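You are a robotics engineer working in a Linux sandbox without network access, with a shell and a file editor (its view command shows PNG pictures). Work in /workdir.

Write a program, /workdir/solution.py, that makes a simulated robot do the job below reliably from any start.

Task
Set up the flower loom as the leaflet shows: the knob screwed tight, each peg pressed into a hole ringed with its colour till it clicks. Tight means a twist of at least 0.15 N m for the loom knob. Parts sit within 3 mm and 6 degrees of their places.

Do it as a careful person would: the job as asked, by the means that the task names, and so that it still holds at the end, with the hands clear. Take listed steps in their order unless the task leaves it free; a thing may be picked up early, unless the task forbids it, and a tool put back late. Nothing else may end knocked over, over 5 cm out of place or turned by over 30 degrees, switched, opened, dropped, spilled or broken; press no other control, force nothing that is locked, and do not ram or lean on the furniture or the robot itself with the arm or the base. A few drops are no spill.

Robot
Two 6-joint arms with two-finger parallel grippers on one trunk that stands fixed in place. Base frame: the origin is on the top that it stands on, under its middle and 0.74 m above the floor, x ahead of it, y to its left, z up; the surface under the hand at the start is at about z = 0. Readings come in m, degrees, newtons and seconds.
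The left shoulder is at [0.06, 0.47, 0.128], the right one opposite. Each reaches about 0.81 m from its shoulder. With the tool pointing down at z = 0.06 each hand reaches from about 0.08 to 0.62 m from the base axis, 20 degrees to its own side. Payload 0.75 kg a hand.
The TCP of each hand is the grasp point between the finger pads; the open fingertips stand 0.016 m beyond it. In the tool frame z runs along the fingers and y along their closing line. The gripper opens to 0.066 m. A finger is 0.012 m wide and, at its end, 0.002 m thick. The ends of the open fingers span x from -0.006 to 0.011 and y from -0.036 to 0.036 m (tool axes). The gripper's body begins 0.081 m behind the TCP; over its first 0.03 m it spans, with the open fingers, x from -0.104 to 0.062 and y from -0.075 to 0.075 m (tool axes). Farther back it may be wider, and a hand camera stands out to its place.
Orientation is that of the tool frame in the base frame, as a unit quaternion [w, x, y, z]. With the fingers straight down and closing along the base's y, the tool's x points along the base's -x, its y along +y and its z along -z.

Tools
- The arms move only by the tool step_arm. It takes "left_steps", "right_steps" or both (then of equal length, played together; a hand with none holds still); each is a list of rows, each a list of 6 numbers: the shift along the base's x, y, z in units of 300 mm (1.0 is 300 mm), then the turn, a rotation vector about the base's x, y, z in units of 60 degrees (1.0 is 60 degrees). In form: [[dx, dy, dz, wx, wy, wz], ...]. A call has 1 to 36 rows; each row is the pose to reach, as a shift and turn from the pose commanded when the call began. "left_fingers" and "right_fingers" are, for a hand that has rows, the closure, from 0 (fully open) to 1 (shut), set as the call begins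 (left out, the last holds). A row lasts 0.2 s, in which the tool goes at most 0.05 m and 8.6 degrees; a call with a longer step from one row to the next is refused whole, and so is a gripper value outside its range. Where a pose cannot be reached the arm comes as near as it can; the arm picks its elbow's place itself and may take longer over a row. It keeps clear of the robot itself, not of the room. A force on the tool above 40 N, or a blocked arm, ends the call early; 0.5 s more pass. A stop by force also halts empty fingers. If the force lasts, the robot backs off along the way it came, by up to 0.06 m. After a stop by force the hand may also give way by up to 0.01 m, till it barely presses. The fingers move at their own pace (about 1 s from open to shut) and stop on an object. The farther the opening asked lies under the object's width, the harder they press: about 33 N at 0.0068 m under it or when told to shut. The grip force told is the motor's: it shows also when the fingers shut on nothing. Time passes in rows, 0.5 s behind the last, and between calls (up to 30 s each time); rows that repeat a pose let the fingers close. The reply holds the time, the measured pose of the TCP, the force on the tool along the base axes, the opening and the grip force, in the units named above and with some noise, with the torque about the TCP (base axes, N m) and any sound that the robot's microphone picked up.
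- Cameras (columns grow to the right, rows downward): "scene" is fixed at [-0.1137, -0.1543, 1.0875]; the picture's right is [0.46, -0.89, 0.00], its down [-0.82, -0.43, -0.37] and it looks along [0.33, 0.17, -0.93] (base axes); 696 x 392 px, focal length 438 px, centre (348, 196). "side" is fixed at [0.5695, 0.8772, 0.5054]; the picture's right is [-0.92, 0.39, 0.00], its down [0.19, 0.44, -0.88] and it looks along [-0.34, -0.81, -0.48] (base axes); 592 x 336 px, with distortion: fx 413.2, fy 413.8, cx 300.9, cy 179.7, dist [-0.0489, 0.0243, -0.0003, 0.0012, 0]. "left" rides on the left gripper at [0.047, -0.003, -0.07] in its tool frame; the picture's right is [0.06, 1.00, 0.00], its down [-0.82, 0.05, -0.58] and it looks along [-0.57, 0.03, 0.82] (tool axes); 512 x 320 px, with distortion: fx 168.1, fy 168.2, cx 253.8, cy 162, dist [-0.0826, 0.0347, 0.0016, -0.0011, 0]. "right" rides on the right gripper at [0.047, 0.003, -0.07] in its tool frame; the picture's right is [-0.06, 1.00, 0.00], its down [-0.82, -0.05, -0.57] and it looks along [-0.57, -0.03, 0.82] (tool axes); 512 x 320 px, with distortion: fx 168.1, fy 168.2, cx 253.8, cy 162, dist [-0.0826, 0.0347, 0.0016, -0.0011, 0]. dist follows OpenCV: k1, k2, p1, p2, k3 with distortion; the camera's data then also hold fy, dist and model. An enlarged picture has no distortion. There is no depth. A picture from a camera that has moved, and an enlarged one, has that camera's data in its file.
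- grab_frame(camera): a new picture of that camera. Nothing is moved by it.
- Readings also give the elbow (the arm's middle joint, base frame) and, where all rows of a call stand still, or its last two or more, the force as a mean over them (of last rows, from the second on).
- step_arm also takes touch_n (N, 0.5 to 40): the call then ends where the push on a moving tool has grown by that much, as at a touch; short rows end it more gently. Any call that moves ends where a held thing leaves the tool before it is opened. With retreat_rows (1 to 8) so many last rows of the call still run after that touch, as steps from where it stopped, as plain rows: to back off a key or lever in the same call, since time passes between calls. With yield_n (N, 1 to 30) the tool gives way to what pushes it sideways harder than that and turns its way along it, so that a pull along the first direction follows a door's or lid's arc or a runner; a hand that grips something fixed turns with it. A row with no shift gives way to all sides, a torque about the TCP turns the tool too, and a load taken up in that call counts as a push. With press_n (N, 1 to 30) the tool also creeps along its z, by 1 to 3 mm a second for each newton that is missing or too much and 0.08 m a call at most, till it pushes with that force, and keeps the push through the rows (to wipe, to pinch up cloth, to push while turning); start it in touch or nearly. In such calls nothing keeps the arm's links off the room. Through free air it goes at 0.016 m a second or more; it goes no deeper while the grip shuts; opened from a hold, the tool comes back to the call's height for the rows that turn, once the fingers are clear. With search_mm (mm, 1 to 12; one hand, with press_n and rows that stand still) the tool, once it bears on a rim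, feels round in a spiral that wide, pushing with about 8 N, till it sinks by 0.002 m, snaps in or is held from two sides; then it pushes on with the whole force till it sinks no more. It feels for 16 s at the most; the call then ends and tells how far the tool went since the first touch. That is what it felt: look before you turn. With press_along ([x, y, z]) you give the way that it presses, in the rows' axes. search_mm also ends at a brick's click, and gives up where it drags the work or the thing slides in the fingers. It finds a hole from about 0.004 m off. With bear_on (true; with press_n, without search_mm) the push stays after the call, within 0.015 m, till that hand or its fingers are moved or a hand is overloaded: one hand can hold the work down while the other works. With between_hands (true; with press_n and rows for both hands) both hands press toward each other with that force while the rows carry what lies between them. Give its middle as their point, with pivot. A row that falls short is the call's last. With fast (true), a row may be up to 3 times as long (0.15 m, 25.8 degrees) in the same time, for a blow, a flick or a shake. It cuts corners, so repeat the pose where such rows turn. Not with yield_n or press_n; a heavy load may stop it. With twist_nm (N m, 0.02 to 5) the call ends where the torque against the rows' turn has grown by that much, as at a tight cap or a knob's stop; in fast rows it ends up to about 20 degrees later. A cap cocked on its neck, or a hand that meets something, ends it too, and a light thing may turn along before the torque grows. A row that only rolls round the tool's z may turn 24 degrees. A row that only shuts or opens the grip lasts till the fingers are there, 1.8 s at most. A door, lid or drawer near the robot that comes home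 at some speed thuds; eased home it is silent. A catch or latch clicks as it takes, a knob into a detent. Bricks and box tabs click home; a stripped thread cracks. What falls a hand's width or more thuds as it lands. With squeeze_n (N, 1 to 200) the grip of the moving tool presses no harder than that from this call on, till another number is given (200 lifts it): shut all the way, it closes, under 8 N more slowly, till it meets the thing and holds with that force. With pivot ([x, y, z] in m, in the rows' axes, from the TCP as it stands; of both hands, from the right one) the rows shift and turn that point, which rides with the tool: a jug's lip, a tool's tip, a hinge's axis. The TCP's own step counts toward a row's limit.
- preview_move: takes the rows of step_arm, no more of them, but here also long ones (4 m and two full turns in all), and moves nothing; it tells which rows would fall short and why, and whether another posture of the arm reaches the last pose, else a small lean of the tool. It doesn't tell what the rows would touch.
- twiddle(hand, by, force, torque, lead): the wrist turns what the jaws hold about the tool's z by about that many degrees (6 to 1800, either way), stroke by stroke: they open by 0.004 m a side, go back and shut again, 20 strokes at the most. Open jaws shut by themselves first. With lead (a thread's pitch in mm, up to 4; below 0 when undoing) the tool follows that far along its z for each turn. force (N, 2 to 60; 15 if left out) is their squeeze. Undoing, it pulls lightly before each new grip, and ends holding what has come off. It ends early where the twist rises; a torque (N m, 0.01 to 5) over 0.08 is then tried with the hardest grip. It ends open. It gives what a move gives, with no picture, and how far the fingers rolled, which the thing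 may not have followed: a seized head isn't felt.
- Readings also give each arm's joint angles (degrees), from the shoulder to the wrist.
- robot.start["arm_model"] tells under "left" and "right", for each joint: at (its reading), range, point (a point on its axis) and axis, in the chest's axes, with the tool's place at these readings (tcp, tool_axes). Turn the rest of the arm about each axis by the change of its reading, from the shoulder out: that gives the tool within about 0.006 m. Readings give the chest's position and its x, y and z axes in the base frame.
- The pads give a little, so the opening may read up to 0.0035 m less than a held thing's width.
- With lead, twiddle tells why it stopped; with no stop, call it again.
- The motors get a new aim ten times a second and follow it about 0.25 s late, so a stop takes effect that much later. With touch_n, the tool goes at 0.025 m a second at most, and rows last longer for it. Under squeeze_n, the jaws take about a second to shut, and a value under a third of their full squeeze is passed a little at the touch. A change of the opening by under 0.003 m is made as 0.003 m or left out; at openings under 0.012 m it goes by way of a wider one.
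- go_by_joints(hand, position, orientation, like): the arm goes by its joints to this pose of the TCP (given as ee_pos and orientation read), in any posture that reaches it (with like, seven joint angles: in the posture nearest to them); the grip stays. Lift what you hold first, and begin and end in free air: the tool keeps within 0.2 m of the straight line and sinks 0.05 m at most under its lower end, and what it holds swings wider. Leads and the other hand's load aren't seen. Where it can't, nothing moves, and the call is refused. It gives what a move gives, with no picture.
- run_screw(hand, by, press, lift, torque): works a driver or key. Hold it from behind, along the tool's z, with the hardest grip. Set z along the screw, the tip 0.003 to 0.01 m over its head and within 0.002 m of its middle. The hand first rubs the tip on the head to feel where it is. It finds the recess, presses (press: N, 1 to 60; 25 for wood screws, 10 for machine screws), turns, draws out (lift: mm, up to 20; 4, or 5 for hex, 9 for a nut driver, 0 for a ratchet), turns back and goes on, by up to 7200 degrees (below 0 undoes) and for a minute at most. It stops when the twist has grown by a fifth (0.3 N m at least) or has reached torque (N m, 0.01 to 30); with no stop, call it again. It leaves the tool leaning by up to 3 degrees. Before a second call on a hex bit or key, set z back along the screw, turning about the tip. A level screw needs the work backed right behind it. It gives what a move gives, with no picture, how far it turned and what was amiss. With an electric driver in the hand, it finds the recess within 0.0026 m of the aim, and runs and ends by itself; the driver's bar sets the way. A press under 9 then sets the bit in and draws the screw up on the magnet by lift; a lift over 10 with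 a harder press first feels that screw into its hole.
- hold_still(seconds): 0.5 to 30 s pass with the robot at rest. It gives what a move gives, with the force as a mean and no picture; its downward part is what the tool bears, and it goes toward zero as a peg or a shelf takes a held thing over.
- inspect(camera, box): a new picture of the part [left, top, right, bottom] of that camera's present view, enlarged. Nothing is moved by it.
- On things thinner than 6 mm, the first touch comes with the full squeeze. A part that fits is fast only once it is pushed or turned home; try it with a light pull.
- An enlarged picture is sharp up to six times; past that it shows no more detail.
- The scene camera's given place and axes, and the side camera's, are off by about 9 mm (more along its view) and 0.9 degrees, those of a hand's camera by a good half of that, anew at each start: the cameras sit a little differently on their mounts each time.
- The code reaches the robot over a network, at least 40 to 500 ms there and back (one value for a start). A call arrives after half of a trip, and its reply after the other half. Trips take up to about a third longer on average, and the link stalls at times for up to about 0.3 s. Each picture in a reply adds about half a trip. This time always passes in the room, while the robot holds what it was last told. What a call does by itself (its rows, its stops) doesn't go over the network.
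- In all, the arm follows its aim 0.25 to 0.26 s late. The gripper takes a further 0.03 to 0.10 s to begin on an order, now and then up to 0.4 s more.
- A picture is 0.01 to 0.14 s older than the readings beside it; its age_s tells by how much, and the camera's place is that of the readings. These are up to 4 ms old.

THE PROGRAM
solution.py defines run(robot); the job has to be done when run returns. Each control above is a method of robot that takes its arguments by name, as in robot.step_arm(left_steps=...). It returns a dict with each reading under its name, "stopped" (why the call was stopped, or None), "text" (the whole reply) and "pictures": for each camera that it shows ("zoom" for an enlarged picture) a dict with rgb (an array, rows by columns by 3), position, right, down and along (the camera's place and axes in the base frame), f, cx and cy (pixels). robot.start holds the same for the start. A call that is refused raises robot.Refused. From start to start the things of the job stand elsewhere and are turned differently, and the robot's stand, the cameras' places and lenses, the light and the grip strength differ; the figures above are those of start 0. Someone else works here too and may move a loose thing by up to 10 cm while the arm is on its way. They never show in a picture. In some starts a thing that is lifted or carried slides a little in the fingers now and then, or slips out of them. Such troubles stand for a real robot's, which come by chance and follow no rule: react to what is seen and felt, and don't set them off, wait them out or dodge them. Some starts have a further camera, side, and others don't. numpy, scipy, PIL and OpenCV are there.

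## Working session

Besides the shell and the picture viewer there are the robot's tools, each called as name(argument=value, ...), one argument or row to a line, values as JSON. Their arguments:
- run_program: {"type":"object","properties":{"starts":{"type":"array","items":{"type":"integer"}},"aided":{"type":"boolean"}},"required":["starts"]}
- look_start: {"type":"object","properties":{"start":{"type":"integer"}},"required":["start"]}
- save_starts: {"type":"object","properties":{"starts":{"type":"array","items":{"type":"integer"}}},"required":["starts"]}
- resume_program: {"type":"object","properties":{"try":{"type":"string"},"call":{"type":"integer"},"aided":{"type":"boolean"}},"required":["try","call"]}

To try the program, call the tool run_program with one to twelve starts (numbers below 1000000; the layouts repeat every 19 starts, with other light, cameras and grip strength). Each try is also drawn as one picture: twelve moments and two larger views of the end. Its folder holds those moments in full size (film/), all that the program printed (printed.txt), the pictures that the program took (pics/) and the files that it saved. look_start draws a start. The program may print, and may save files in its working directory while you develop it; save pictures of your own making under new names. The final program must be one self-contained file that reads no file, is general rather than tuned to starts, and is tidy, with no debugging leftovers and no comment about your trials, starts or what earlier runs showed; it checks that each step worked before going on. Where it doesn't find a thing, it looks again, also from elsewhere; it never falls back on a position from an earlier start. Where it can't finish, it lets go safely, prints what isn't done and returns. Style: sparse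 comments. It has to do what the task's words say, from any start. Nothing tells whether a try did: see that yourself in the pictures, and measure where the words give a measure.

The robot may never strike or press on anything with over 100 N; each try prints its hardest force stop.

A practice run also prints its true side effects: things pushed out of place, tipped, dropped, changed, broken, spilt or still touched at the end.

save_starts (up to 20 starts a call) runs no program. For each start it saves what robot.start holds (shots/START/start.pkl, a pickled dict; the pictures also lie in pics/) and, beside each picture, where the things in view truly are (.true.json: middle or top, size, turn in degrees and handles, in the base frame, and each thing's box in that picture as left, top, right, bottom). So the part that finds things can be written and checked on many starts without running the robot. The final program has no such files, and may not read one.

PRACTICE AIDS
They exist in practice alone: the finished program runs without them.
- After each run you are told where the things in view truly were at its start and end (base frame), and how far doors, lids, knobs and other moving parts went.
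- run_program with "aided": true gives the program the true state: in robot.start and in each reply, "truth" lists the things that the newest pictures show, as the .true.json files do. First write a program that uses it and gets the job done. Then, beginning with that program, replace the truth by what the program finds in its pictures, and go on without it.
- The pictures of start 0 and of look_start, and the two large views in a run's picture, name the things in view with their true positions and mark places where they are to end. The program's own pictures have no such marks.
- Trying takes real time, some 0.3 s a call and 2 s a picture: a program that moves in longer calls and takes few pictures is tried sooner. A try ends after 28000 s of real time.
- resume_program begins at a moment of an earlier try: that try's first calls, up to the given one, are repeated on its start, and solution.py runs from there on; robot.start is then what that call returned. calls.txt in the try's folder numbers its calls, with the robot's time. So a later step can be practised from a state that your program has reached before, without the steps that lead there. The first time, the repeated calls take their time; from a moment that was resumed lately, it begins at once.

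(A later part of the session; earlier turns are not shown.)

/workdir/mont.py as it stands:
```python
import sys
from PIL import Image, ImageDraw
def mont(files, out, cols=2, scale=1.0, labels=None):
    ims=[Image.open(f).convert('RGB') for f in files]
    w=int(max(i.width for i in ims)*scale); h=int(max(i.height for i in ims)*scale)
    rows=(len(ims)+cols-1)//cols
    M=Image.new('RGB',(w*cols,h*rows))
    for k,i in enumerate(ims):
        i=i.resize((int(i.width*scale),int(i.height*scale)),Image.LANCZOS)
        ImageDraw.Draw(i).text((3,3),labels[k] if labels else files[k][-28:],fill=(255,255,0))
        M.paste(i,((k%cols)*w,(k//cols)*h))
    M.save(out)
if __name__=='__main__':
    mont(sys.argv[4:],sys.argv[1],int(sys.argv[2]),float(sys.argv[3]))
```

```bash
cd /workdir; d=$(ls -d runs/* | tail -1); cat $d/printed.txt; ls $d/pics | grep png | tr '\n' ' '
```

```text
right t 1.8 real 0.9 d [  27.4  -93.3 -140.9] err [-1.9 -3.5  0. ] [-0.23  0.46 -0.11] F [7.6, 7.2, -0.8] [] None
t: 1.8
left_ee_pos: [0.3091, 0.1696, 0.2488]
left_orientation: [-0.005, 0.002, 1.0, 0.004]
left_ft_force: [0.0, -0.4, 0.6]
left_ft_torque: [0.09, -0.04, 0.03]
left_gripper_width: 0.0659
left_finger_force: 0.1
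left_joint angles: [50.2, 6.8, 0.0, 77.6, 0.2, 96.4, 50.0]
left_elbow: [0.1211, 0.3969, 0.4191]
right_ee_pos: [0.3581, -0.2135, 0.08]
right_orientation: [-0.004, 0.001, 1.0, -0.002]
right_ft_force: [7.6, 7.2, -0.8]
right_ft_torque: [-0.16, 0.13, 0.03]
right_gripper_width: 0.0659
right_finger_force: 0.1
right_joint angles: [40.6, 12.7, 0.0, 102.6, 0.2, 65.3, 40.6]
right_elbow: [0.154, -0.3891, 0.408]
right joints allow a turn about the tool's z of: [130.0, -210.0]
chest position: [-0.0, 0.0, 0.1281]
chest axes: [[1.0, 0.0, 0.0], [0.0, 1.0, 0.0], [0.0, 0.0, 1.0]]
pic right None 0.4 {'right': {'f': 168.1, 'cx': 253.8, 'cy': 162.0, 'rgb': (320, 512, 3)}}
taken
pic right [130, 30, 390, 200] 0.4 {'zoom': {'f': 300.3, 'cx': 243.5, 'cy': 249.3, 'rgb': (320, 512, 3)}}
right t 2.7 real 0.5 d [2. 0. 0.] err [-4.4 -4.3 -1.2] [-0.23  0.46  0.  ] F [0.9, 1.2, -2.0] [] None
right t 3.5 real 0.4 d [2. 0. 0.] err [-4.9 -4.1 -0.4] [-0.11  0.34  0.11] F [-4.6, -2.9, -2.5] [] None
right t 4.2 real 0.4 d [2. 0. 0.] err [-4.6 -2.9  1.8] [0.23 0.11 0.11] F [-6.0, -3.7, -2.1] [] None
right t 5.0 real 0.4 d [2. 0. 0.] err [-4.8 -3.2  3.3] [ 0.34 -0.11  0.11] F [-7.4, -4.9, -1.0] [] None
right t 5.8 real 0.5 d [-2.  0.  0.] err [-2.6 -3.   3.5] [ 0.34 -0.11  0.11] F [-2.8, -1.3, 0.0] [] None
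right t 6.5 real 0.7 d [-2.  0.  0.] err [-0.6 -3.   3.5] [ 0.34 -0.11  0.  ] F [1.2, 0.8, 0.0] [] None
right t 7.3 real 0.4 d [-2.  0.  0.] err [-0.2 -2.9  2.3] [0.23 0.   0.  ] F [4.8, 3.7, 1.1] [] None
right t 8.0 real 0.5 d [-2.  0.  0.] err [-1.2 -2.1  0.5] [ 0.    0.34 -0.11] F [6.8, 5.2, 0.7] [] None
right t 8.8 real 0.5 d [0. 2. 0.] err [-2.2 -3.2  0.6] [ 0.    0.34 -0.11] F [4.5, 3.9, 1.2] [] None
right t 9.6 real 0.4 d [0. 2. 0.] err [-2.2 -5.1  0.6] [ 0.    0.34 -0.11] F [-1.8, -1.9, -0.5] [] None
right t 10.3 real 0.4 d [0. 2. 0.] err [-2.6 -4.4  1.9] [ 0.23  0.11 -0.11] F [-4.4, -4.2, -3.1] [] None
right t 11.1 real 0.4 d [0. 2. 0.] err [-3.  -3.9  3.2] [ 0.34 -0.11 -0.11] F [-6.2, -6.9, -0.9] [] None
right t 11.8 real 0.6 d [ 0. -2.  0.] err [-2.9 -1.9  3.3] [ 0.34 -0.11 -0.11] F [-0.4, 0.2, 1.6] [] None
right t 12.6 real 0.4 d [ 0. -2.  0.] err [-2.6 -0.2  3.3] [ 0.34 -0.11  0.  ] F [-0.2, 0.0, 1.0] [] None
right t 13.3 real 0.4 d [ 0. -2.  0.] err [-1.6  0.6  3.1] [ 0.34 -0.11  0.  ] F [2.3, 2.8, 1.7] [] None
right t 14.1 real 0.4 d [ 0. -2.  0.] err [-1.7  0.5  1.9] [0.23 0.11 0.  ] F [5.9, 6.1, 0.7] [] None
right t 14.9 real 0.4 d [0. 0. 2.] err [-2.   0.1 -0.2] [0.11 0.23 0.  ] F [6.1, 6.1, -1.7] [] None
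right t 15.6 real 0.4 d [0. 0. 2.] err [-2.9 -0.8 -2.3] [-0.11  0.46  0.  ] F [2.5, 1.9, -4.9] [] None
right t 16.4 real 0.4 d [0. 0. 2.] err [-3.7 -1.1 -3.6] [-0.23  0.57  0.  ] F [0.2, 1.1, -4.9] [] None
right t 17.1 real 0.7 d [0. 0. 2.] err [-3.5 -2.  -5.6] [-0.34  0.69  0.  ] F [2.8, 2.9, -5.4] [] None
right t 17.9 real 0.4 d [ 0.  0. -2.] err [-3.4 -2.  -3.4] [-0.34  0.69  0.  ] F [3.8, 3.9, -2.7] [] None
right t 18.6 real 0.4 d [ 0.  0. -2.] err [-2.5 -1.1 -1.6] [0.   0.34 0.  ] F [4.2, 3.8, -0.9] [] None
right t 19.4 real 0.4 d [ 0.  0. -2.] err [-1.6 -0.7  0.6] [0.23 0.23 0.  ] F [5.3, 6.2, 0.9] [] None
right t 20.2 real 0.4 d [ 0.  0. -2.] err [-1.5 -0.6  2.1] [0.23 0.11 0.  ] F [2.1, 2.4, 1.4] [] None
right t 20.9 real 0.4 d [0. 0. 0.] err [-1.5 -0.6  2.1] [0.23 0.11 0.  ] F [1.9, 3.1, 1.9] [] None
right t 21.7 real 0.4 d [0. 0. 0.] err [-1.5 -0.5  1.8] [0.34 0.11 0.  ] F [4.9, 3.0, 1.5] [] None
right t 24.4 real 1.4 d [0. 0. 0.] err [-1.7 -0.7  1.6] [0.34 0.11 0.11] F [2.3, 3.2, 2.4] [] None
pic right None 0.5 {'right': {'f': 168.1, 'cx': 253.8, 'cy': 162.0, 'rgb': (320, 512, 3)}}
pic right [200, 110, 310, 180] 0.5 {'zoom': {'f': 756.2, 'cx': 250.0, 'cy': 238.3, 'rgb': (320, 512, 3)}}
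left t 26.4 real 1.0 d [ 80.8 120.3 -98.9] err [-0.6 -1.6  7.6] [-0.46 -0.34  0.34] F [1.0, -0.6, 4.8] [] None
pic left None 0.5 {'left': {'f': 168.1, 'cx': 253.8, 'cy': 162.0, 'rgb': (320, 512, 3)}}
pic left [130, 30, 390, 200] 0.4 {'zoom': {'f': 300.3, 'cx': 243.5, 'cy': 249.3, 'rgb': (320, 512, 3)}}
left t 29.1 real 1.4 d [ -90. -280.    0.] err [-1.8  1.3 -3.3] [ 0.    0.   -0.11] F [-6.5, 13.0, -3.5] [] None
pic left [130, 30, 390, 200] 0.7 {'zoom': {'f': 300.3, 'cx': 243.5, 'cy': 249.3, 'rgb': (320, 512, 3)}}
pic side None 0.5 {'side': {'f': 413.2, 'cx': 300.9, 'cy': 179.7, 'rgb': (336, 592, 3)}}
left t 31.4 real 1.1 d [-10. 200. -90.] err [-2.1  1.8 -2.8] [0.46 0.23 0.23] F [6.9, -7.7, -2.1] [] None
pic left None 0.5 {'left': {'f': 168.1, 'cx': 253.8, 'cy': 162.0, 'rgb': (320, 512, 3)}}
pic left [190, 20, 320, 100] 0.4 {'zoom': {'f': 617.5, 'cx': 250.3, 'cy': 550.4, 'rgb': (320, 512, 3)}}
pic side [230, 80, 430, 260] 0.5 {'zoom': {'f': 764.9, 'cx': 241.7, 'cy': 185.2, 'rgb': (335, 592, 3)}}
000_left.png 000_right.png 000_scene.png 000_side.png 002_right.png 003_zoom.png 035_right.png 036_zoom.png 038_left.png 039_zoom.png 042_zoom.png 043_side.png 045_left.png 046_zoom.png 047_zoom.png 
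```

```bash
cd /workdir; P=runs/003_start0/pics; python3 mont.py v/a.png 3 1 $P/{002_right,003_zoom,035_right,036_zoom,038_left,039_zoom,042_zoom,045_left,046_zoom}.png; python3 mont.py v/b.png 2 1.2 $P/{043_side,047_zoom}.png
```

```text
(no output)
```

View /workdir/v/a.png

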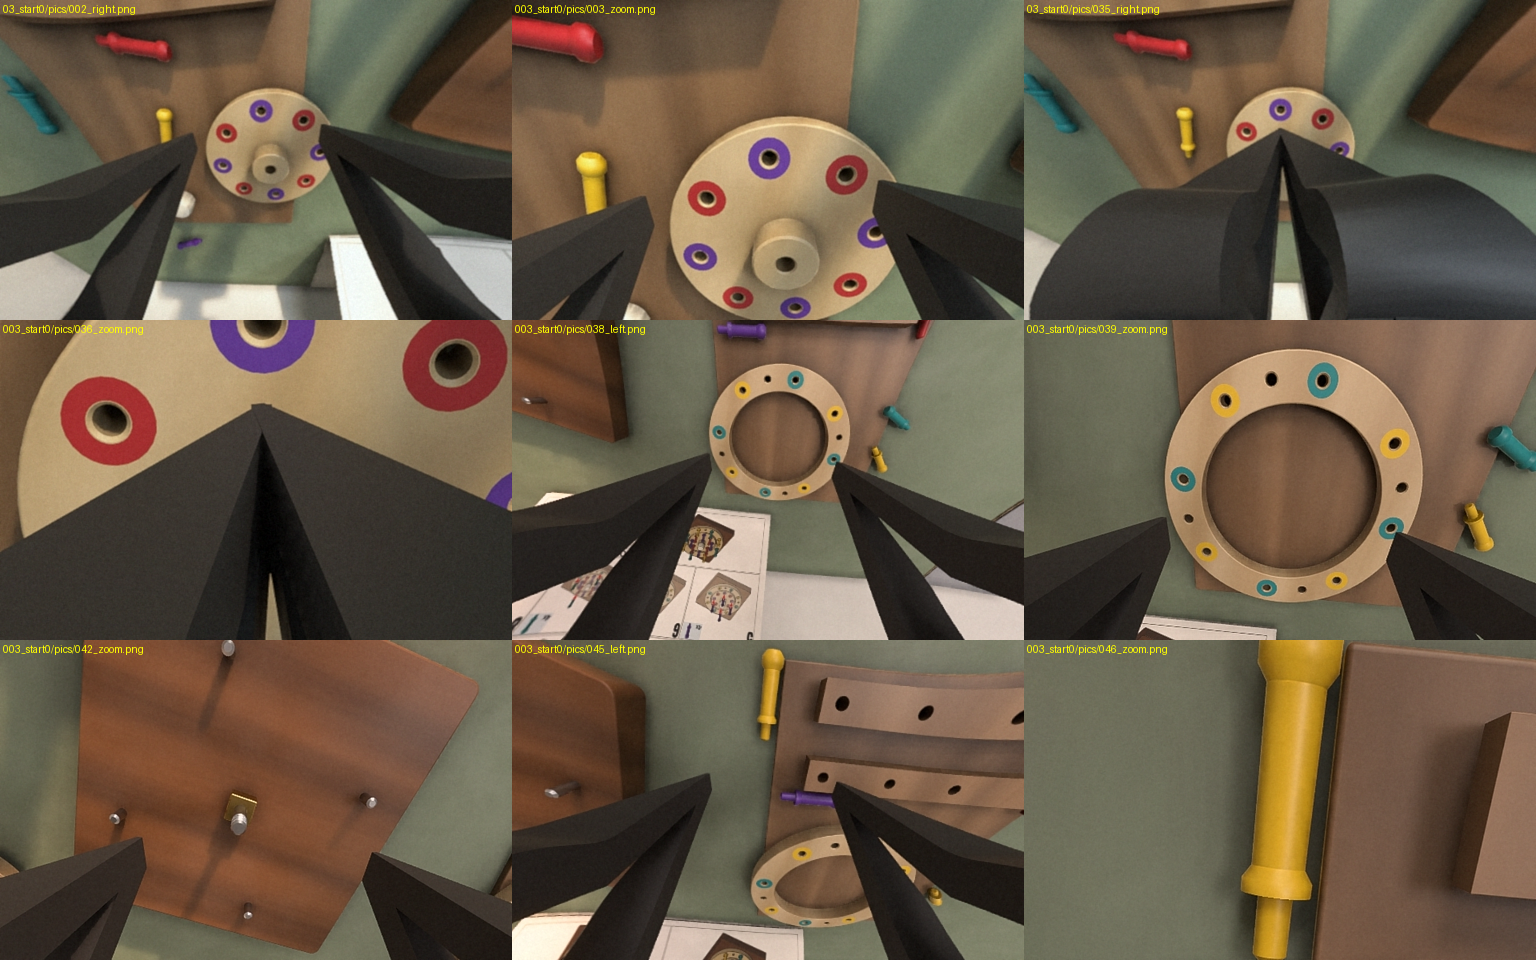

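View /workdir/v/b.png

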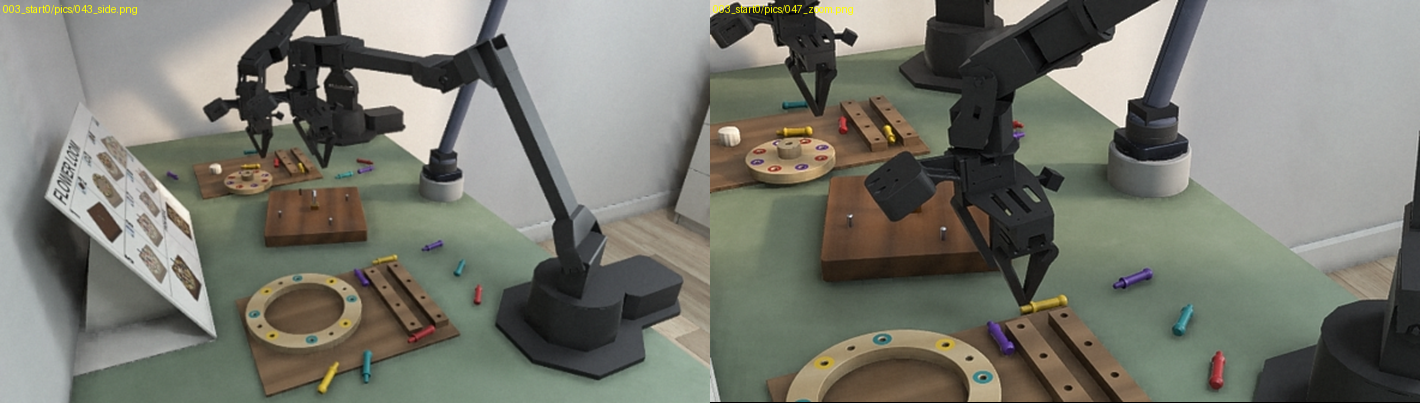

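```bash
cd /workdir; python3 mont.py v/a.png 5 0.6 shots/{0,1,2,3,4,5,6,7,8,9,10,11,12,13,14,15,16,17,18}/pics/000_left.png; python3 - <<'EOF'
import pickle,numpy as np, scipy, cv2
print(np.__version__,scipy.__version__,cv2.__version__)
from scipy.spatial.transform import Rotation as Rot
def R_of(q): return Rot.from_quat([q[1],q[2],q[3],q[0]]).as_matrix()
for s in range(0,19,2):
    st=pickle.load(open(f'shots/{s}/start.pkl','rb'))
    for h in('left','right'):
        p=st['pictures'][h]; R=R_of(st[h+'_orientation'])
        print(s,h,np.round(st[h+'_ee_pos'],3),np.round(R.T@(p['position']-st[h+'_ee_pos']),4),np.round(R.T@p['right'],3),np.round(R.T@p['along'],3),p['f'],p['cx'],p['cy'],p['dist'][:2],p['rgb'].shape, st['pictures']['scene']['rgb'].shape if h=='left' else list(st['pictures']['scene'])[-3:])
EOF
```

```text
2.3.5 1.16.1 4.12.0
0 left [0.309 0.17  0.249] [ 0.0471 -0.0036 -0.0696] [ 0.06   0.998 -0.002] [-0.574  0.036  0.818] 168.1 253.8 162.0 [-0.0826  0.0347] (320, 512, 3) (392, 696, 3)
0 right [ 0.333 -0.117  0.221] [ 0.0477  0.0029 -0.07  ] [-0.061  0.998 -0.   ] [-0.572 -0.035  0.819] 168.1 253.8 162.0 [-0.0826  0.0347] (320, 512, 3) ['cy', 'age_s', 'rgb']
2 left [0.344 0.074 0.22 ] [ 0.0476 -0.0026 -0.0701] [ 0.06   0.998 -0.001] [-0.575  0.036  0.817] 168.1 253.8 162.0 [-0.0826  0.0347] (320, 512, 3) (392, 696, 3)
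2 right [ 0.373 -0.335  0.222] [ 0.0463  0.0033 -0.0688] [-0.06   0.998 -0.002] [-0.575 -0.033  0.818] 168.1 253.8 162.0 [-0.0826  0.0347] (320, 512, 3) ['cy', 'age_s', 'rgb']
4 left [0.372 0.188 0.22 ] [ 0.0473 -0.0033 -0.0703] [ 0.059  0.998 -0.002] [-0.572  0.036  0.819] 168.1 253.8 162.0 [-0.0826  0.0347] (320, 512, 3) (392, 696, 3)
4 right [ 0.308 -0.172  0.286] [ 0.0471  0.0032 -0.0699] [-0.059  0.998 -0.   ] [-0.572 -0.034  0.82 ] 168.1 253.8 162.0 [-0.0826  0.0347] (320, 512, 3) ['cy', 'age_s', 'rgb']
6 left [0.332 0.119 0.22 ] [ 0.047  -0.0026 -0.07  ] [ 0.06   0.998 -0.   ] [-0.574  0.035  0.818] 168.1 253.8 162.0 [-0.0826  0.0347] (320, 512, 3) (392, 696, 3)
6 right [ 0.32  -0.148  0.221] [ 0.0472  0.0023 -0.0698] [-0.061  0.998 -0.001] [-0.574 -0.034  0.818] 168.1 253.8 162.0 [-0.0826  0.0347] (320, 512, 3) ['cy', 'age_s', 'rgb']
8 left [0.349 0.044 0.219] [ 0.0473 -0.0037 -0.0698] [0.062 0.998 0.002] [-0.573  0.034  0.819] 168.1 253.8 162.0 [-0.0826  0.0347] (320, 512, 3) (392, 696, 3)
8 right [ 0.324 -0.264  0.253] [ 0.0475  0.0037 -0.0699] [-0.057  0.998  0.002] [-0.574 -0.035  0.818] 168.1 253.8 162.0 [-0.0826  0.0347] (320, 512, 3) ['cy', 'age_s', 'rgb']
10 left [0.268 0.106 0.281] [ 0.0474 -0.0023 -0.0699] [0.061 0.998 0.001] [-0.574  0.035  0.818] 168.1 253.8 162.0 [-0.0826  0.0347] (320, 512, 3) (392, 696, 3)
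10 right [ 0.329 -0.127  0.221] [ 0.0468  0.003  -0.0699] [-0.059  0.998  0.001] [-0.574 -0.035  0.818] 168.1 253.8 162.0 [-0.0826  0.0347] (320, 512, 3) ['cy', 'age_s', 'rgb']
12 left [0.348 0.054 0.22 ] [ 0.0463 -0.0032 -0.0699] [ 0.06   0.998 -0.   ] [-0.573  0.035  0.819] 168.1 253.8 162.0 [-0.0826  0.0347] (320, 512, 3) (392, 696, 3)
12 right [ 0.284 -0.209  0.294] [ 0.0476  0.0025 -0.0699] [-0.061  0.998 -0.   ] [-0.572 -0.035  0.819] 168.1 253.8 162.0 [-0.0826  0.0347] (320, 512, 3) ['cy', 'age_s', 'rgb']
14 left [0.327 0.133 0.254] [ 0.0473 -0.0026 -0.0703] [ 0.061  0.998 -0.   ] [-0.573  0.035  0.819] 168.1 253.8 162.0 [-0.0826  0.0347] (320, 512, 3) (392, 696, 3)
14 right [ 0.328 -0.128  0.22 ] [ 0.0472  0.0027 -0.0702] [-0.061  0.998  0.001] [-0.572 -0.036  0.819] 168.1 253.8 162.0 [-0.0826  0.0347] (320, 512, 3) ['cy', 'age_s', 'rgb']
16 left [0.328 0.127 0.221] [ 0.047  -0.0036 -0.0698] [ 0.061  0.998 -0.001] [-0.574  0.036  0.818] 168.1 253.8 162.0 [-0.0826  0.0347] (320, 512, 3) (392, 696, 3)
16 right [ 0.366 -0.199  0.221] [ 0.0477  0.0031 -0.0698] [-0.06   0.998 -0.   ] [-0.574 -0.034  0.818] 168.1 253.8 162.0 [-0.0826  0.0347] (320, 512, 3) ['cy', 'age_s', 'rgb']
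18 left [0.289 0.001 0.22 ] [ 0.0472 -0.0032 -0.07  ] [ 0.059  0.998 -0.   ] [-0.574  0.034  0.818] 168.1 253.8 162.0 [-0.0826  0.0347] (320, 512, 3) (392, 696, 3)
18 right [ 0.375 -0.331  0.222] [ 0.0479  0.0033 -0.0699] [-0.061  0.998 -0.   ] [-0.575 -0.035  0.818] 168.1 253.8 162.0 [-0.0826  0.0347] (320, 512, 3) ['cy', 'age_s', 'rgb']
```

View /workdir/v/a.png

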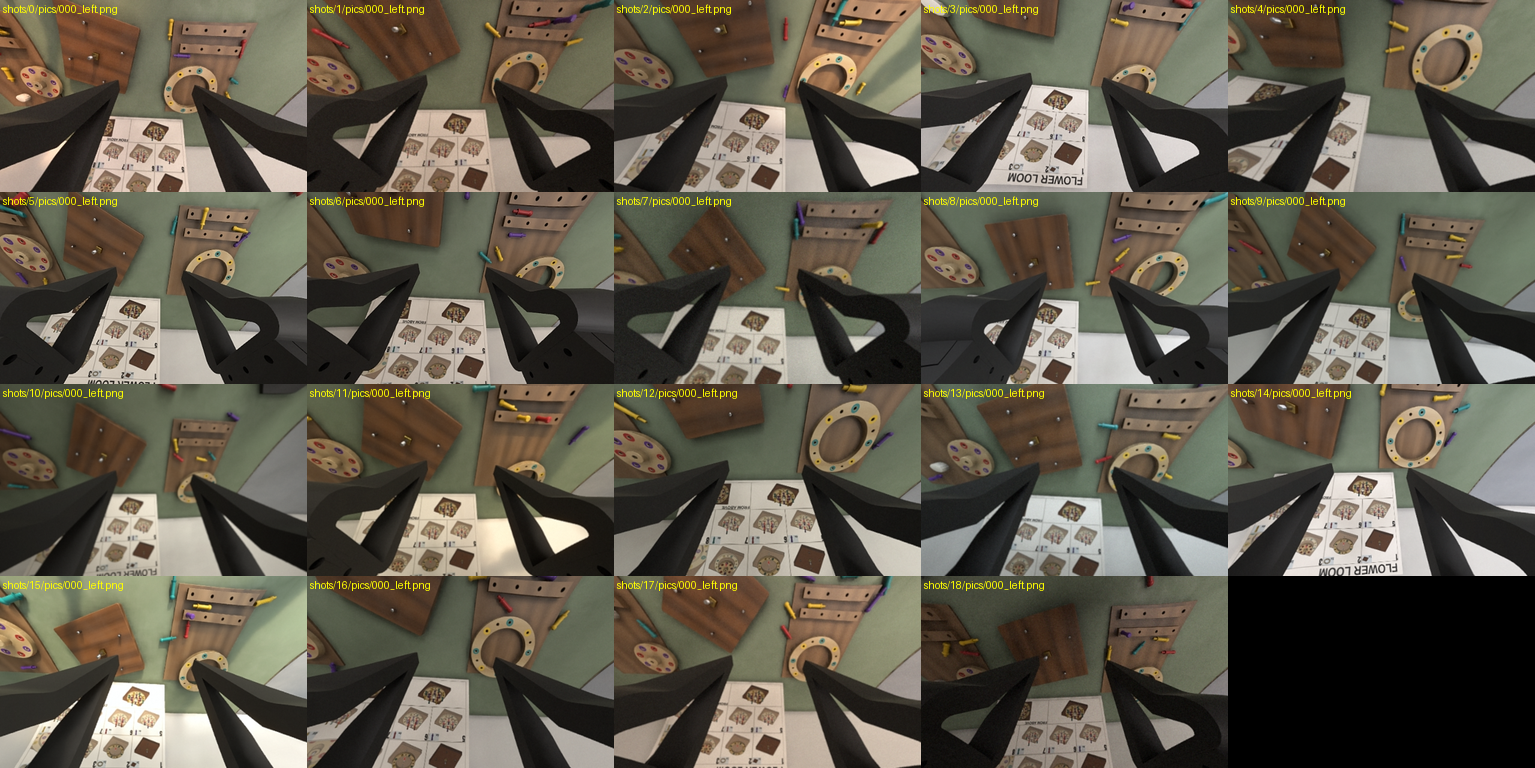

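```bash
cd /workdir; mkdir -p dev; cat > dev/k0.py <<'EOF'
import numpy as np, time, pickle
from scipy.spatial.transform import Rotation as Rot
def R_of(q): return Rot.from_quat([q[1],q[2],q[3],q[0]]).as_matrix()
def rotv(v): return Rot.from_rotvec(v).as_matrix()
def vrot(R): return Rot.from_matrix(R).as_rotvec()
def pose(R,p):
    T=np.eye(4); T[:3,:3]=R; T[:3,3]=p; return T
DOWN=np.diag([-1.,1,-1]); J6=[0,1,3,4,5,6]
def Rz(d): return rotv([0,0,np.radians(d)])
def Ry(d): return rotv([0,np.radians(d),0])
def Rx(d): return rotv([np.radians(d),0,0])
class Arm:
    def __init__(s,robot,h,start):
        s.robot=robot; s.h=h; m=start['arm_model'][h]
        s.q0=np.radians(m['at'])[J6]; s.lim=np.radians(m['range'])[J6]
        ch=np.array([0,0,0.128])
        s.pt=np.array(m['point'])[J6]+ch; s.ax=np.array(m['axis'])[J6]; s.ax/=np.linalg.norm(s.ax,axis=1)[:,None]
        s.T0=pose(Rot.from_matrix(np.array(m['tool_axes']).T).as_matrix(),np.array(m['tcp'])+ch)
        s.qc=s.q0.copy(); s.log=[]
    def fk(s,q,jac=False):
        T=np.eye(4); P=[];A=[]
        for i in range(6):
            P.append(T[:3,:3]@s.pt[i]+T[:3,3]); A.append(T[:3,:3]@s.ax[i])
            R=rotv(s.ax[i]*(q[i]-s.q0[i])); T=T@pose(R,s.pt[i]-R@s.pt[i])
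        T=T@s.T0
        if not jac: return T
        A=np.array(A); P=np.array(P)
        return T,np.vstack([np.cross(A,T[:3,3]-P).T,A.T]),P,A
    def ik(s,T,q):
        q=q.copy()
        for _ in range(100):
            F,J,_,_=s.fk(q,True); e=np.r_[T[:3,3]-F[:3,3],vrot(T[:3,:3]@F[:3,:3].T)]
            if np.abs(e).max()<1e-6: break
            d=np.linalg.solve(J.T@J+1e-5*np.eye(6),J.T@e); q+=d*min(1,0.3/np.abs(d).max())
        q[5]=(q[5]+np.pi)%(2*np.pi)-np.pi
        return q if np.abs(e).max()<1e-4 and (q>s.lim[:,0]+.03).all() and (q<s.lim[:,1]-.03).all() else None
    def play(s,qs,**kw):
        for k in range(0,len(qs),36):
            part=qs[k:k+36]; T0=s.fk(s.qc)
            rows=[[*((T[:3,3]-T0[:3,3])/.3),*(np.degrees(vrot(T[:3,:3]@T0[:3,:3].T))/60)] for T in map(s.fk,part)]
            r=s.robot.step_arm(**{s.h+'_steps':[[float(x) for x in w] for w in rows]},**kw); s.qc=part[-1].copy()
            if r['stopped']: print('STOP',r['stopped'])
        s.r=r; s.T=pose(R_of(r[s.h+'_orientation']),r[s.h+'_ee_pos']); s.qr=np.radians(r[s.h+'_joint angles'])[J6]
        s.q=s.ik(s.T,s.qr)
        s.log.append((s.qc.copy(),s.q,s.qr,r[s.h+'_ft_force'],r[s.h+'_ft_torque']))
        return r
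    def goq(s,q,hold=0,**kw):
        n=1
        while True:
            qs=[s.qc+(q-s.qc)*k/n for k in range(n+1)]; Ts=[s.fk(x) for x in qs]
            m=max(max(np.linalg.norm(a[:3,3]-b[:3,3])/.04,np.linalg.norm(vrot(a[:3,:3]@b[:3,:3].T))/.14) for a,b in zip(Ts,Ts[1:]))
            if m<=1: break
            n=max(n+1,int(n*m))
        return s.play(qs[1:]+[q]*hold,**kw)
    def go(s,R,p,**kw):
        q=s.ik(pose(R,p),s.qc)
        if q is None: print('no ik',p); return None
        return s.goq(q,**kw)
def cam_T(p): return pose(np.c_[p['right'],p['down'],p['along']],p['position'])
EOF
cat > solution.py <<'EOF'
import sys,os; sys.path.insert(0,'/workdir/dev')
from k0 import *
def run(robot):
    print(os.getcwd())
    s=robot.start; A={h:Arm(robot,h,s) for h in('left','right')}
    tr={t['name']:np.array(t['centre']) for t in s['truth']}
    rng=np.random.default_rng(1); data=[]
    for h,name in(('left','loom ring'),('right','loom disc')):
        a=A[h]; c=tr[name]
        a.go(DOWN,[c[0]-.05,c[1],.2])
        for w in (0,):
            r=robot.inspect(camera=h,box=[0,0,512,320]); data.append(dict(h=h,kind='fing',w=a.r[h+'_gripper_width'],pic=r['pictures']['zoom'],T=a.T,q=a.q))
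        for cl in (0.,0.4,0.75,1.,0.):
            a.goq(a.qc,hold=5,**{h+'_fingers':cl})
            r=robot.inspect(camera=h,box=[160,90,352,210]); data.append(dict(h=h,kind='fing',w=a.r[h+'_gripper_width'],pic=r['pictures']['zoom'],T=a.T,q=a.q))
        n=0
        for yaw in np.linspace(-170,170,26):
            for _ in range(20):
                tilt=rng.uniform(-.5,.5,2)
                R=rotv([*tilt,0])@Rz(yaw)@DOWN
                d=rng.uniform(.24,.3) if h=='left' else rng.uniform(.17,.27)
                ray=R@np.array([-np.sin(.17),0,np.cos(.17)])
                p=c-ray*d-R@np.array([.047,0,-.07])
                q=a.ik(pose(R,p),a.qc)
                if q is not None and p[2]>.1 and abs(p[1])>.17 and abs(q[4])>.3 and abs(q[3])<1.2: break
            else: continue
            a.goq(q,hold=1)
            r=robot.inspect(camera=h,box=[140,15,372,160]); data.append(dict(h=h,kind='view',pic=r['pictures']['zoom'],T=a.T,q=a.q,qc=a.qc,qr=a.qr))
        a.go(DOWN,[c[0]-.05,c[1],.2])
    a=A['left']; a.go(DOWN,[.3,0,.15]); i0=len(a.log)
    for st in [1]*7+[-1]*9+[1]*6:
        a.goq(a.qc+np.radians(st*np.array([.2,.2,.2,.3,.3,.3])))
    print(np.round(np.degrees([np.r_[l[0]-a.log[i0-1][0],l[1]-l[0]] for l in a.log[i0-1:]]),2))
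    pickle.dump(dict(data=data,start=s,log={h:A[h].log for h in A}),open('cal.pkl','wb'))
EOF
```

```text
(no output)
```

run_program(
  starts=[0,4,9],
  aided=true,
)

```text
start 0: the program ran to its end; ended at 188 s after 157 calls; force stops 0; side effects: none; picture: runs/004_start0/film.png
truly, at the start (base frame, m): loom base middle [0.306, 0.009, 0.035], turned -107.0 degrees; loom ring middle [0.418, 0.292, 0.013], turned 171.0 degrees; loom disc middle [0.4, -0.213, 0.021], turned -15.0 degrees; loom knob middle [0.462, -0.316, 0.016], turned 44.0 degrees; loom peg middle [0.174, -0.169, 0.006], turned 8.0 degrees; loom peg middle [0.428, 0.431, 0.01], turned -56.0 degrees; loom peg middle [0.13, 0.282, 0.006], turned -138.0 degrees; loom peg middle [0.377, -0.304, 0.012], turned -106.0 degrees; loom peg middle [0.375, 0.434, 0.009], turned 58.0 degrees; loom peg middle [0.261, -0.24, 0.012], turned -6.0 degrees; loom peg middle [0.347, -0.419, 0.006], turned 77.0 degrees; loom peg middle [0.242, 0.208, 0.006], turned -2.0 degrees; loom peg middle [0.139, 0.202, 0.006], turned 10.0 degrees; loom peg middle [0.31, -0.303, 0.012], turned -13.0 degrees; loom peg middle [0.305, 0.246, 0.012], turned -180.0 degrees; loom peg middle [0.091, -0.227, 0.006], turned 129.0 degrees
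truly, at the end (base frame, m): loom base middle [0.306, 0.009, 0.035], turned -107.0 degrees; loom ring middle [0.418, 0.292, 0.013], turned 171.0 degrees; loom disc middle [0.4, -0.213, 0.021], turned -15.0 degrees; loom knob middle [0.462, -0.316, 0.016], turned 44.0 degrees; loom peg middle [0.174, -0.169, 0.006], turned 8.0 degrees; loom peg middle [0.428, 0.431, 0.01], turned -56.0 degrees; loom peg middle [0.13, 0.282, 0.006], turned -138.0 degrees; loom peg middle [0.377, -0.304, 0.012], turned -106.0 degrees; loom peg middle [0.375, 0.434, 0.009], turned 58.0 degrees; loom peg middle [0.261, -0.24, 0.012], turned -6.0 degrees; loom peg middle [0.347, -0.419, 0.006], turned 77.0 degrees; loom peg middle [0.242, 0.208, 0.006], turned -2.0 degrees; loom peg middle [0.139, 0.202, 0.006], turned 10.0 degrees; loom peg middle [0.31, -0.303, 0.012], turned -13.0 degrees; loom peg middle [0.305, 0.246, 0.012], turned -180.0 degrees; loom peg middle [0.091, -0.227, 0.006], turned 129.0 degrees
/workdir/runs/004_start0
[[ 0.    0.    0.    0.    0.    0.    0.02 -1.79  3.55  0.05 -1.86 -0.44]
 [ 0.2   0.2   0.2   0.3   0.3   0.3  -0.19 -1.61  2.98 -0.3  -1.56 -0.18]
 [ 0.4   0.4   0.4   0.6   0.6   0.6  -0.19 -1.11  2.14 -0.3  -1.25 -0.26]
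 [ 0.6   0.6   0.6   0.9   0.9   0.9  -0.13 -0.52  1.18 -0.34 -0.56 -0.41]
 [ 0.8   0.8   0.8   1.2   1.2   1.2  -0.15 -0.62  0.81 -0.21 -0.59 -0.04]
 [ 1.    1.    1.    1.5   1.5   1.5   0.08 -0.84  0.85 -0.59 -0.91  0.09]
 [ 1.2   1.2   1.2   1.8   1.8   1.8  -0.1  -0.58  0.54 -0.51 -0.49 -0.18]
 [ 1.4   1.4   1.4   2.1   2.1   2.1   0.03 -0.86  0.8  -0.53 -0.92 -0.13]
 [ 1.2   1.2   1.2   1.8   1.8   1.8   0.22 -0.27  0.77 -0.22 -0.27  0.04]
 [ 1.    1.    1.    1.5   1.5   1.5   0.32 -0.07  0.91 -0.29 -0.21  0.34]
 [ 0.8   0.8   0.8   1.2   1.2   1.2   0.16  0.03  0.98 -0.13 -0.24  0.27]
 [ 0.6   0.6   0.6   0.9   0.9   0.9   0.33  0.18  1.26 -0.25 -0.68  0.4 ]
 [ 0.4   0.4   0.4   0.6   0.6   0.6   0.11  0.42  1.35  0.02 -0.56  0.28]
 [ 0.2   0.2   0.2   0.3   0.3   0.3   0.29  0.74  1.06 -0.15 -0.49  0.08]
 [ 0.    0.    0.   -0.    0.    0.    0.22  0.86  0.95 -0.16 -0.48  0.09]
 [-0.2  -0.2  -0.2  -0.3  -0.3  -0.3   0.14  1.02  1.09 -0.02 -0.29  0.11]
 [-0.4  -0.4  -0.4  -0.6  -0.6  -0.6   0.27  0.95  1.19 -0.07 -0.44  0.33]
 [-0.2  -0.2  -0.2  -0.3  -0.3  -0.3   0.04  0.79  0.85 -0.32 -0.5   0.  ]
 [ 0.    0.    0.   -0.    0.    0.   -0.04  0.69  0.68 -0.47 -0.71 -0.18]
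 [ 0.2   0.2   0.2   0.3   0.3   0.3  -0.06  0.43  0.52 -0.41 -0.68 -0.28]
 [ 0.4   0.4   0.4   0.6   0.6   0.6  -0.17  0.18  0.85 -0.2  -0.69 -0.35]
 [ 0.6   0.6   0.6   0.9   0.9   0.9  -0.1   0.08  1.06 -0.27 -0.89  0.08]
 [ 0.8   0.8   0.8   1.2   1.2   1.2  -0.1  -0.16  0.98 -0.21 -0.97 -0.12]]

start 4: the program ran to its end; ended at 187 s after 156 calls; force stops 0; side effects: none; picture: runs/004_start4/film.png
truly, at the start (base frame, m): loom base middle [0.321, -0.025, 0.035], turned -85.0 degrees; loom ring middle [0.366, 0.355, 0.013], turned 68.0 degrees; loom disc middle [0.358, -0.229, 0.021], turned -4.0 degrees; loom knob middle [0.303, -0.452, 0.014], turned 152.0 degrees; loom peg middle [0.129, -0.219, 0.006], turned -129.0 degrees; loom peg middle [0.35, 0.215, 0.012], turned -162.0 degrees; loom peg middle [0.158, 0.28, 0.008], turned 144.0 degrees; loom peg middle [0.191, -0.191, 0.006], turned 114.0 degrees; loom peg middle [0.215, 0.296, 0.012], turned 6.0 degrees; loom peg middle [0.304, -0.372, 0.012], turned 117.0 degrees; loom peg middle [0.263, -0.419, 0.012], turned 38.0 degrees; loom peg middle [0.298, 0.215, 0.012], turned -14.0 degrees; loom peg middle [0.01, 0.249, 0.006], turned 168.0 degrees; loom peg middle [0.237, -0.457, 0.008], turned -133.0 degrees; loom peg middle [0.251, 0.195, 0.01], turned -52.0 degrees; loom peg middle [0.005, -0.302, 0.006], turned 105.0 degrees
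truly, at the end (base frame, m): loom base middle [0.321, -0.025, 0.035], turned -85.0 degrees; loom ring middle [0.366, 0.355, 0.013], turned 68.0 degrees; loom disc middle [0.358, -0.229, 0.021], turned -4.0 degrees; loom knob middle [0.303, -0.452, 0.014], turned 152.0 degrees; loom peg middle [0.129, -0.219, 0.006], turned -129.0 degrees; loom peg middle [0.35, 0.215, 0.012], turned -162.0 degrees; loom peg middle [0.158, 0.28, 0.008], turned 144.0 degrees; loom peg middle [0.191, -0.191, 0.006], turned 114.0 degrees; loom peg middle [0.215, 0.296, 0.012], turned 6.0 degrees; loom peg middle [0.304, -0.372, 0.012], turned 117.0 degrees; loom peg middle [0.263, -0.419, 0.012], turned 38.0 degrees; loom peg middle [0.298, 0.215, 0.012], turned -14.0 degrees; loom peg middle [0.01, 0.249, 0.006], turned 168.0 degrees; loom peg middle [0.237, -0.457, 0.008], turned -133.0 degrees; loom peg middle [0.251, 0.195, 0.01], turned -52.0 degrees; loom peg middle [0.005, -0.302, 0.006], turned 105.0 degrees
/workdir/runs/004_start4
[[ 0.    0.    0.    0.    0.    0.    0.22 -0.18  0.82 -0.05 -0.53 -0.24]
 [ 0.2   0.2   0.2   0.3   0.3   0.3  -0.02 -0.25  0.62 -0.35 -0.71 -0.12]
 [ 0.4   0.4   0.4   0.6   0.6   0.6   0.14 -0.18  0.39 -0.7  -0.38 -0.18]
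 [ 0.6   0.6   0.6   0.9   0.9   0.9  -0.05 -0.27  0.03 -0.38 -0.33  0.03]
 [ 0.8   0.8   0.8   1.2   1.2   1.2  -0.05 -0.47  0.21 -0.41 -0.5  -0.06]
 [ 1.    1.    1.    1.5   1.5   1.5  -0.04 -0.73  1.05 -0.49 -0.91 -0.15]
 [ 1.2   1.2   1.2   1.8   1.8   1.8  -0.04 -0.57  0.86 -0.5  -0.31 -0.23]
 [ 1.4   1.4   1.4   2.1   2.1   2.1   0.09 -0.47  0.5  -0.7  -0.35  0.26]
 [ 1.2   1.2   1.2   1.8   1.8   1.8   0.27 -0.17  0.34 -0.42 -0.04  0.21]
 [ 1.    1.    1.    1.5   1.5   1.5   0.26  0.04  0.54 -0.19  0.1   0.29]
 [ 0.8   0.8   0.8   1.2   1.2   1.2   0.35  0.17  0.67 -0.21  0.14  0.46]
 [ 0.6   0.6   0.6   0.9   0.9   0.9   0.36  0.33  0.8  -0.35 -0.42  0.55]
 [ 0.4   0.4   0.4   0.6   0.6   0.6   0.32  0.55  0.53 -0.12 -0.07  0.61]
 [ 0.2   0.2   0.2   0.3   0.3   0.3   0.27  0.87  0.53 -0.2  -0.26  0.29]
 [ 0.    0.    0.   -0.    0.    0.    0.35  0.94  0.9  -0.26 -0.3   0.57]
 [-0.2  -0.2  -0.2  -0.3  -0.3  -0.3   0.35  1.06  0.53 -0.43  0.03  0.18]
 [-0.4  -0.4  -0.4  -0.6  -0.6  -0.6   0.24  1.23  0.67 -0.28 -0.06  0.28]
 [-0.2  -0.2  -0.2  -0.3  -0.3  -0.3   0.    1.16  0.17 -0.43  0.02 -0.05]
 [ 0.    0.    0.   -0.    0.    0.    0.14  0.74  1.04 -0.62 -0.81 -0.11]
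 [ 0.2   0.2   0.2   0.3   0.3   0.3   0.06  0.51  0.87 -0.51 -0.65  0.18]
 [ 0.4   0.4   0.4   0.6   0.6   0.6   0.05  0.3   0.85 -0.29 -0.86  0.09]
 [ 0.6   0.6   0.6   0.9   0.9   0.9  -0.    0.18  0.76 -0.48 -0.79 -0.05]
 [ 0.8   0.8   0.8   1.2   1.2   1.2   0.13 -0.2   1.12 -0.61 -1.01 -0.13]]

start 9: the program ran to its end; ended at 180 s after 155 calls; force stops 0; side effects: none; picture: runs/004_start9/film.png
truly, at the start (base frame, m): loom base middle [0.327, 0.021, 0.035], turned -128.0 degrees; loom ring middle [0.504, 0.338, 0.013], turned 172.0 degrees; loom disc middle [0.509, -0.27, 0.021], turned 96.0 degrees; loom knob middle [0.312, -0.386, 0.016], turned 150.0 degrees; loom peg middle [0.088, -0.229, 0.006], turned -147.0 degrees; loom peg middle [0.265, 0.373, 0.012], turned -9.0 degrees; loom peg middle [0.152, 0.277, 0.006], turned -122.0 degrees; loom peg middle [0.209, -0.374, 0.008], turned -176.0 degrees; loom peg middle [0.246, 0.222, 0.012], turned 95.0 degrees; loom peg middle [0.504, -0.394, 0.011], turned -46.0 degrees; loom peg middle [0.416, -0.249, 0.012], turned -100.0 degrees; loom peg middle [0.312, 0.386, 0.012], turned 10.0 degrees; loom peg middle [0.147, 0.365, 0.006], turned 121.0 degrees; loom peg middle [0.335, -0.23, 0.012], turned -41.0 degrees; loom peg middle [0.349, 0.241, 0.012], turned 118.0 degrees; loom peg middle [0.124, -0.321, 0.006], turned -7.0 degrees
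truly, at the end (base frame, m): loom base middle [0.327, 0.021, 0.035], turned -128.0 degrees; loom ring middle [0.504, 0.338, 0.013], turned 172.0 degrees; loom disc middle [0.509, -0.27, 0.021], turned 96.0 degrees; loom knob middle [0.312, -0.386, 0.016], turned 150.0 degrees; loom peg middle [0.088, -0.229, 0.006], turned -147.0 degrees; loom peg middle [0.265, 0.373, 0.012], turned -9.0 degrees; loom peg middle [0.152, 0.277, 0.006], turned -122.0 degrees; loom peg middle [0.209, -0.374, 0.008], turned -176.0 degrees; loom peg middle [0.246, 0.222, 0.012], turned 95.0 degrees; loom peg middle [0.504, -0.394, 0.011], turned -46.0 degrees; loom peg middle [0.416, -0.249, 0.012], turned -100.0 degrees; loom peg middle [0.312, 0.386, 0.012], turned 10.0 degrees; loom peg middle [0.147, 0.365, 0.006], turned 121.0 degrees; loom peg middle [0.335, -0.23, 0.012], turned -41.0 degrees; loom peg middle [0.349, 0.241, 0.012], turned 118.0 degrees; loom peg middle [0.124, -0.321, 0.006], turned -7.0 degrees
/workdir/runs/004_start9
[[ 0.    0.    0.    0.    0.    0.    0.38 -0.54  1.38 -0.16 -0.54 -0.08]
 [ 0.2   0.2   0.2   0.3   0.3   0.3   0.17 -0.38  0.9  -0.3  -0.45 -0.05]
 [ 0.4   0.4   0.4   0.6   0.6   0.6  -0.04 -0.48  0.67 -0.5  -0.51 -0.34]
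 [ 0.6   0.6   0.6   0.9   0.9   0.9  -0.06 -0.75  1.06 -0.33 -0.97  0.01]
 [ 0.8   0.8   0.8   1.2   1.2   1.2  -0.05 -0.65  0.73 -0.36 -0.43  0.06]
 [ 1.    1.    1.    1.5   1.5   1.5  -0.11 -0.68  1.1  -0.49 -0.51 -0.1 ]
 [ 1.2   1.2   1.2   1.8   1.8   1.8   0.05 -0.69  1.19 -0.55 -0.67 -0.03]
 [ 1.4   1.4   1.4   2.1   2.1   2.1  -0.15 -0.68  1.04 -0.38 -0.89 -0.31]
 [ 1.2   1.2   1.2   1.8   1.8   1.8   0.06 -0.42  1.26  0.02 -0.86 -0.  ]
 [ 1.    1.    1.    1.5   1.5   1.5   0.24 -0.2   1.38 -0.14 -0.6   0.26]
 [ 0.8   0.8   0.8   1.2   1.2   1.2   0.21  0.05  1.37  0.09 -0.29  0.32]
 [ 0.6   0.6   0.6   0.9   0.9   0.9   0.23  0.25  0.98 -0.15 -0.16  0.42]
 [ 0.4   0.4   0.4   0.6   0.6   0.6   0.24  0.46  0.97 -0.03 -0.37  0.18]
 [ 0.2   0.2   0.2   0.3   0.3   0.3   0.29  0.61  0.87 -0.04 -0.12  0.44]
 [ 0.    0.    0.    0.    0.    0.    0.15  0.73  0.54  0.15 -0.04  0.38]
 [-0.2  -0.2  -0.2  -0.3  -0.3  -0.3   0.34  0.9   0.81 -0.32 -0.29  0.07]
 [-0.4  -0.4  -0.4  -0.6  -0.6  -0.6   0.17  1.17  0.81 -0.02 -0.38  0.22]
 [-0.2  -0.2  -0.2  -0.3  -0.3  -0.3  -0.02  0.84  0.86 -0.32 -0.81 -0.06]
 [ 0.    0.    0.    0.    0.    0.   -0.13  0.71  0.7  -0.48 -0.24 -0.27]
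 [ 0.2   0.2   0.2   0.3   0.3   0.3  -0.05  0.39  0.64 -0.41 -0.5  -0.39]
 [ 0.4   0.4   0.4   0.6   0.6   0.6   0.05  0.09  0.88 -0.44 -0.89  0.2 ]
 [ 0.6   0.6   0.6   0.9   0.9   0.9   0.04 -0.04  0.6  -0.58 -0.19 -0.02]
 [ 0.8   0.8   0.8   1.2   1.2   1.2  -0.01 -0.28  1.   -0.35 -0.55 -0.02]]
```

```bash
cd /workdir; ls runs; find . -name cal.pkl; head -3 runs/004_start0/printed.txt
```

```text
002_start0
003_start0
004_start0
004_start4
004_start9
./runs/004_start9/cal.pkl
./runs/004_start4/cal.pkl
./runs/004_start0/cal.pkl
/workdir/runs/004_start0
[[ 0.    0.    0.    0.    0.    0.    0.02 -1.79  3.55  0.05 -1.86 -0.44]
 [ 0.2   0.2   0.2   0.3   0.3   0.3  -0.19 -1.61  2.98 -0.3  -1.56 -0.18]
```

```bash
cd /workdir; python3 - <<'EOF'
import pickle,numpy as np
from PIL import Image
np.set_printoptions(suppress=True,linewidth=150)
ims=[]
for s in (0,4,9):
    D=pickle.load(open(f'runs/004_start{s}/cal.pkl','rb'))
    V=[d for d in D['data'] if d['kind']=='view']; F=[d for d in D['data'] if d['kind']=='fing']
    print(s,len(V),[d['w'] for d in F])
    if s==0: print(np.round([np.r_[np.degrees(d['qc']),np.degrees(d['q']-d['qc']),] for d in V[:12]],1))
    ims+=[F[0]['pic']['rgb'],F[2]['pic']['rgb'],F[3]['pic']['rgb'],V[3]['pic']['rgb'],V[-5]['pic']['rgb']]
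M=np.vstack([np.hstack([np.array(Image.fromarray(i).resize((384,240))) for i in ims[k:k+5]]) for k in range(0,15,5)])
Image.fromarray(M).save('v/a.png')
EOF
```

```text
0 52 [0.0659, 0.0659, 0.04, 0.0159, 0.0, 0.0659, 0.0659, 0.0659, 0.04, 0.017, 0.0, 0.0659]
[[  50.6   18.4   78.4  -24.6   96.4 -119.4   -0.2    0.9   -1.3    0.3    2.1   -0.4]
 [  43.6   16.9   74.8  -17.3   97.4 -113.7    0.2    2.3   -1.1   -0.2    2.1   -0.4]
 [  -0.1   19.3   77.5   27.    97.9 -142.7    0.1    0.6   -1.9   -0.4    2.1    1.1]
 [  14.1   24.6   65.3   13.7  103.7 -113.5    0.     0.6   -0.4    0.4    1.7    0. ]
 [  36.8  -15.6  116.4  -11.8   61.1  -74.8   -0.5    1.2   -1.6    1.5    2.5   -1.7]
 [  12.5  -16.5  113.9   14.7   66.1  -93.6   -0.1    1.2   -0.4    0.2    1.6   -0.3]
 [  13.2    0.3   90.    12.    86.1  -75.7   -0.4    0.2    0.     0.7    1.1   -0.2]
 [  20.9  -23.7  118.6    5.5   62.5  -55.5   -0.6    0.8   -0.7    1.2    1.6   -1. ]
 [  41.7  -14.8  113.7  -16.6   65.8  -14.7   -0.7   -0.5    0.     1.8    0.8   -1.7]
 [  35.8   30.2   48.5  -10.   115.6  -15.    -0.3   -0.1    0.2    0.7    0.3   -0.2]
 [   0.6    3.2   98.1   26.7   81.3  -38.1   -0.3    1.2   -0.7    0.3    1.3    0.2]
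 [   0.2   10.6   84.3   25.    93.4  -20.6   -0.4   -0.3    0.6    0.8    0.4   -0.2]]
4 52 [0.0661, 0.0661, 0.04, 0.016, 0.0, 0.0661, 0.0661, 0.0661, 0.04, 0.016, 0.0, 0.0661]
9 52 [0.0659, 0.0659, 0.04, 0.017, 0.0, 0.0659, 0.0659, 0.0659, 0.04, 0.017, 0.0, 0.0659]
```

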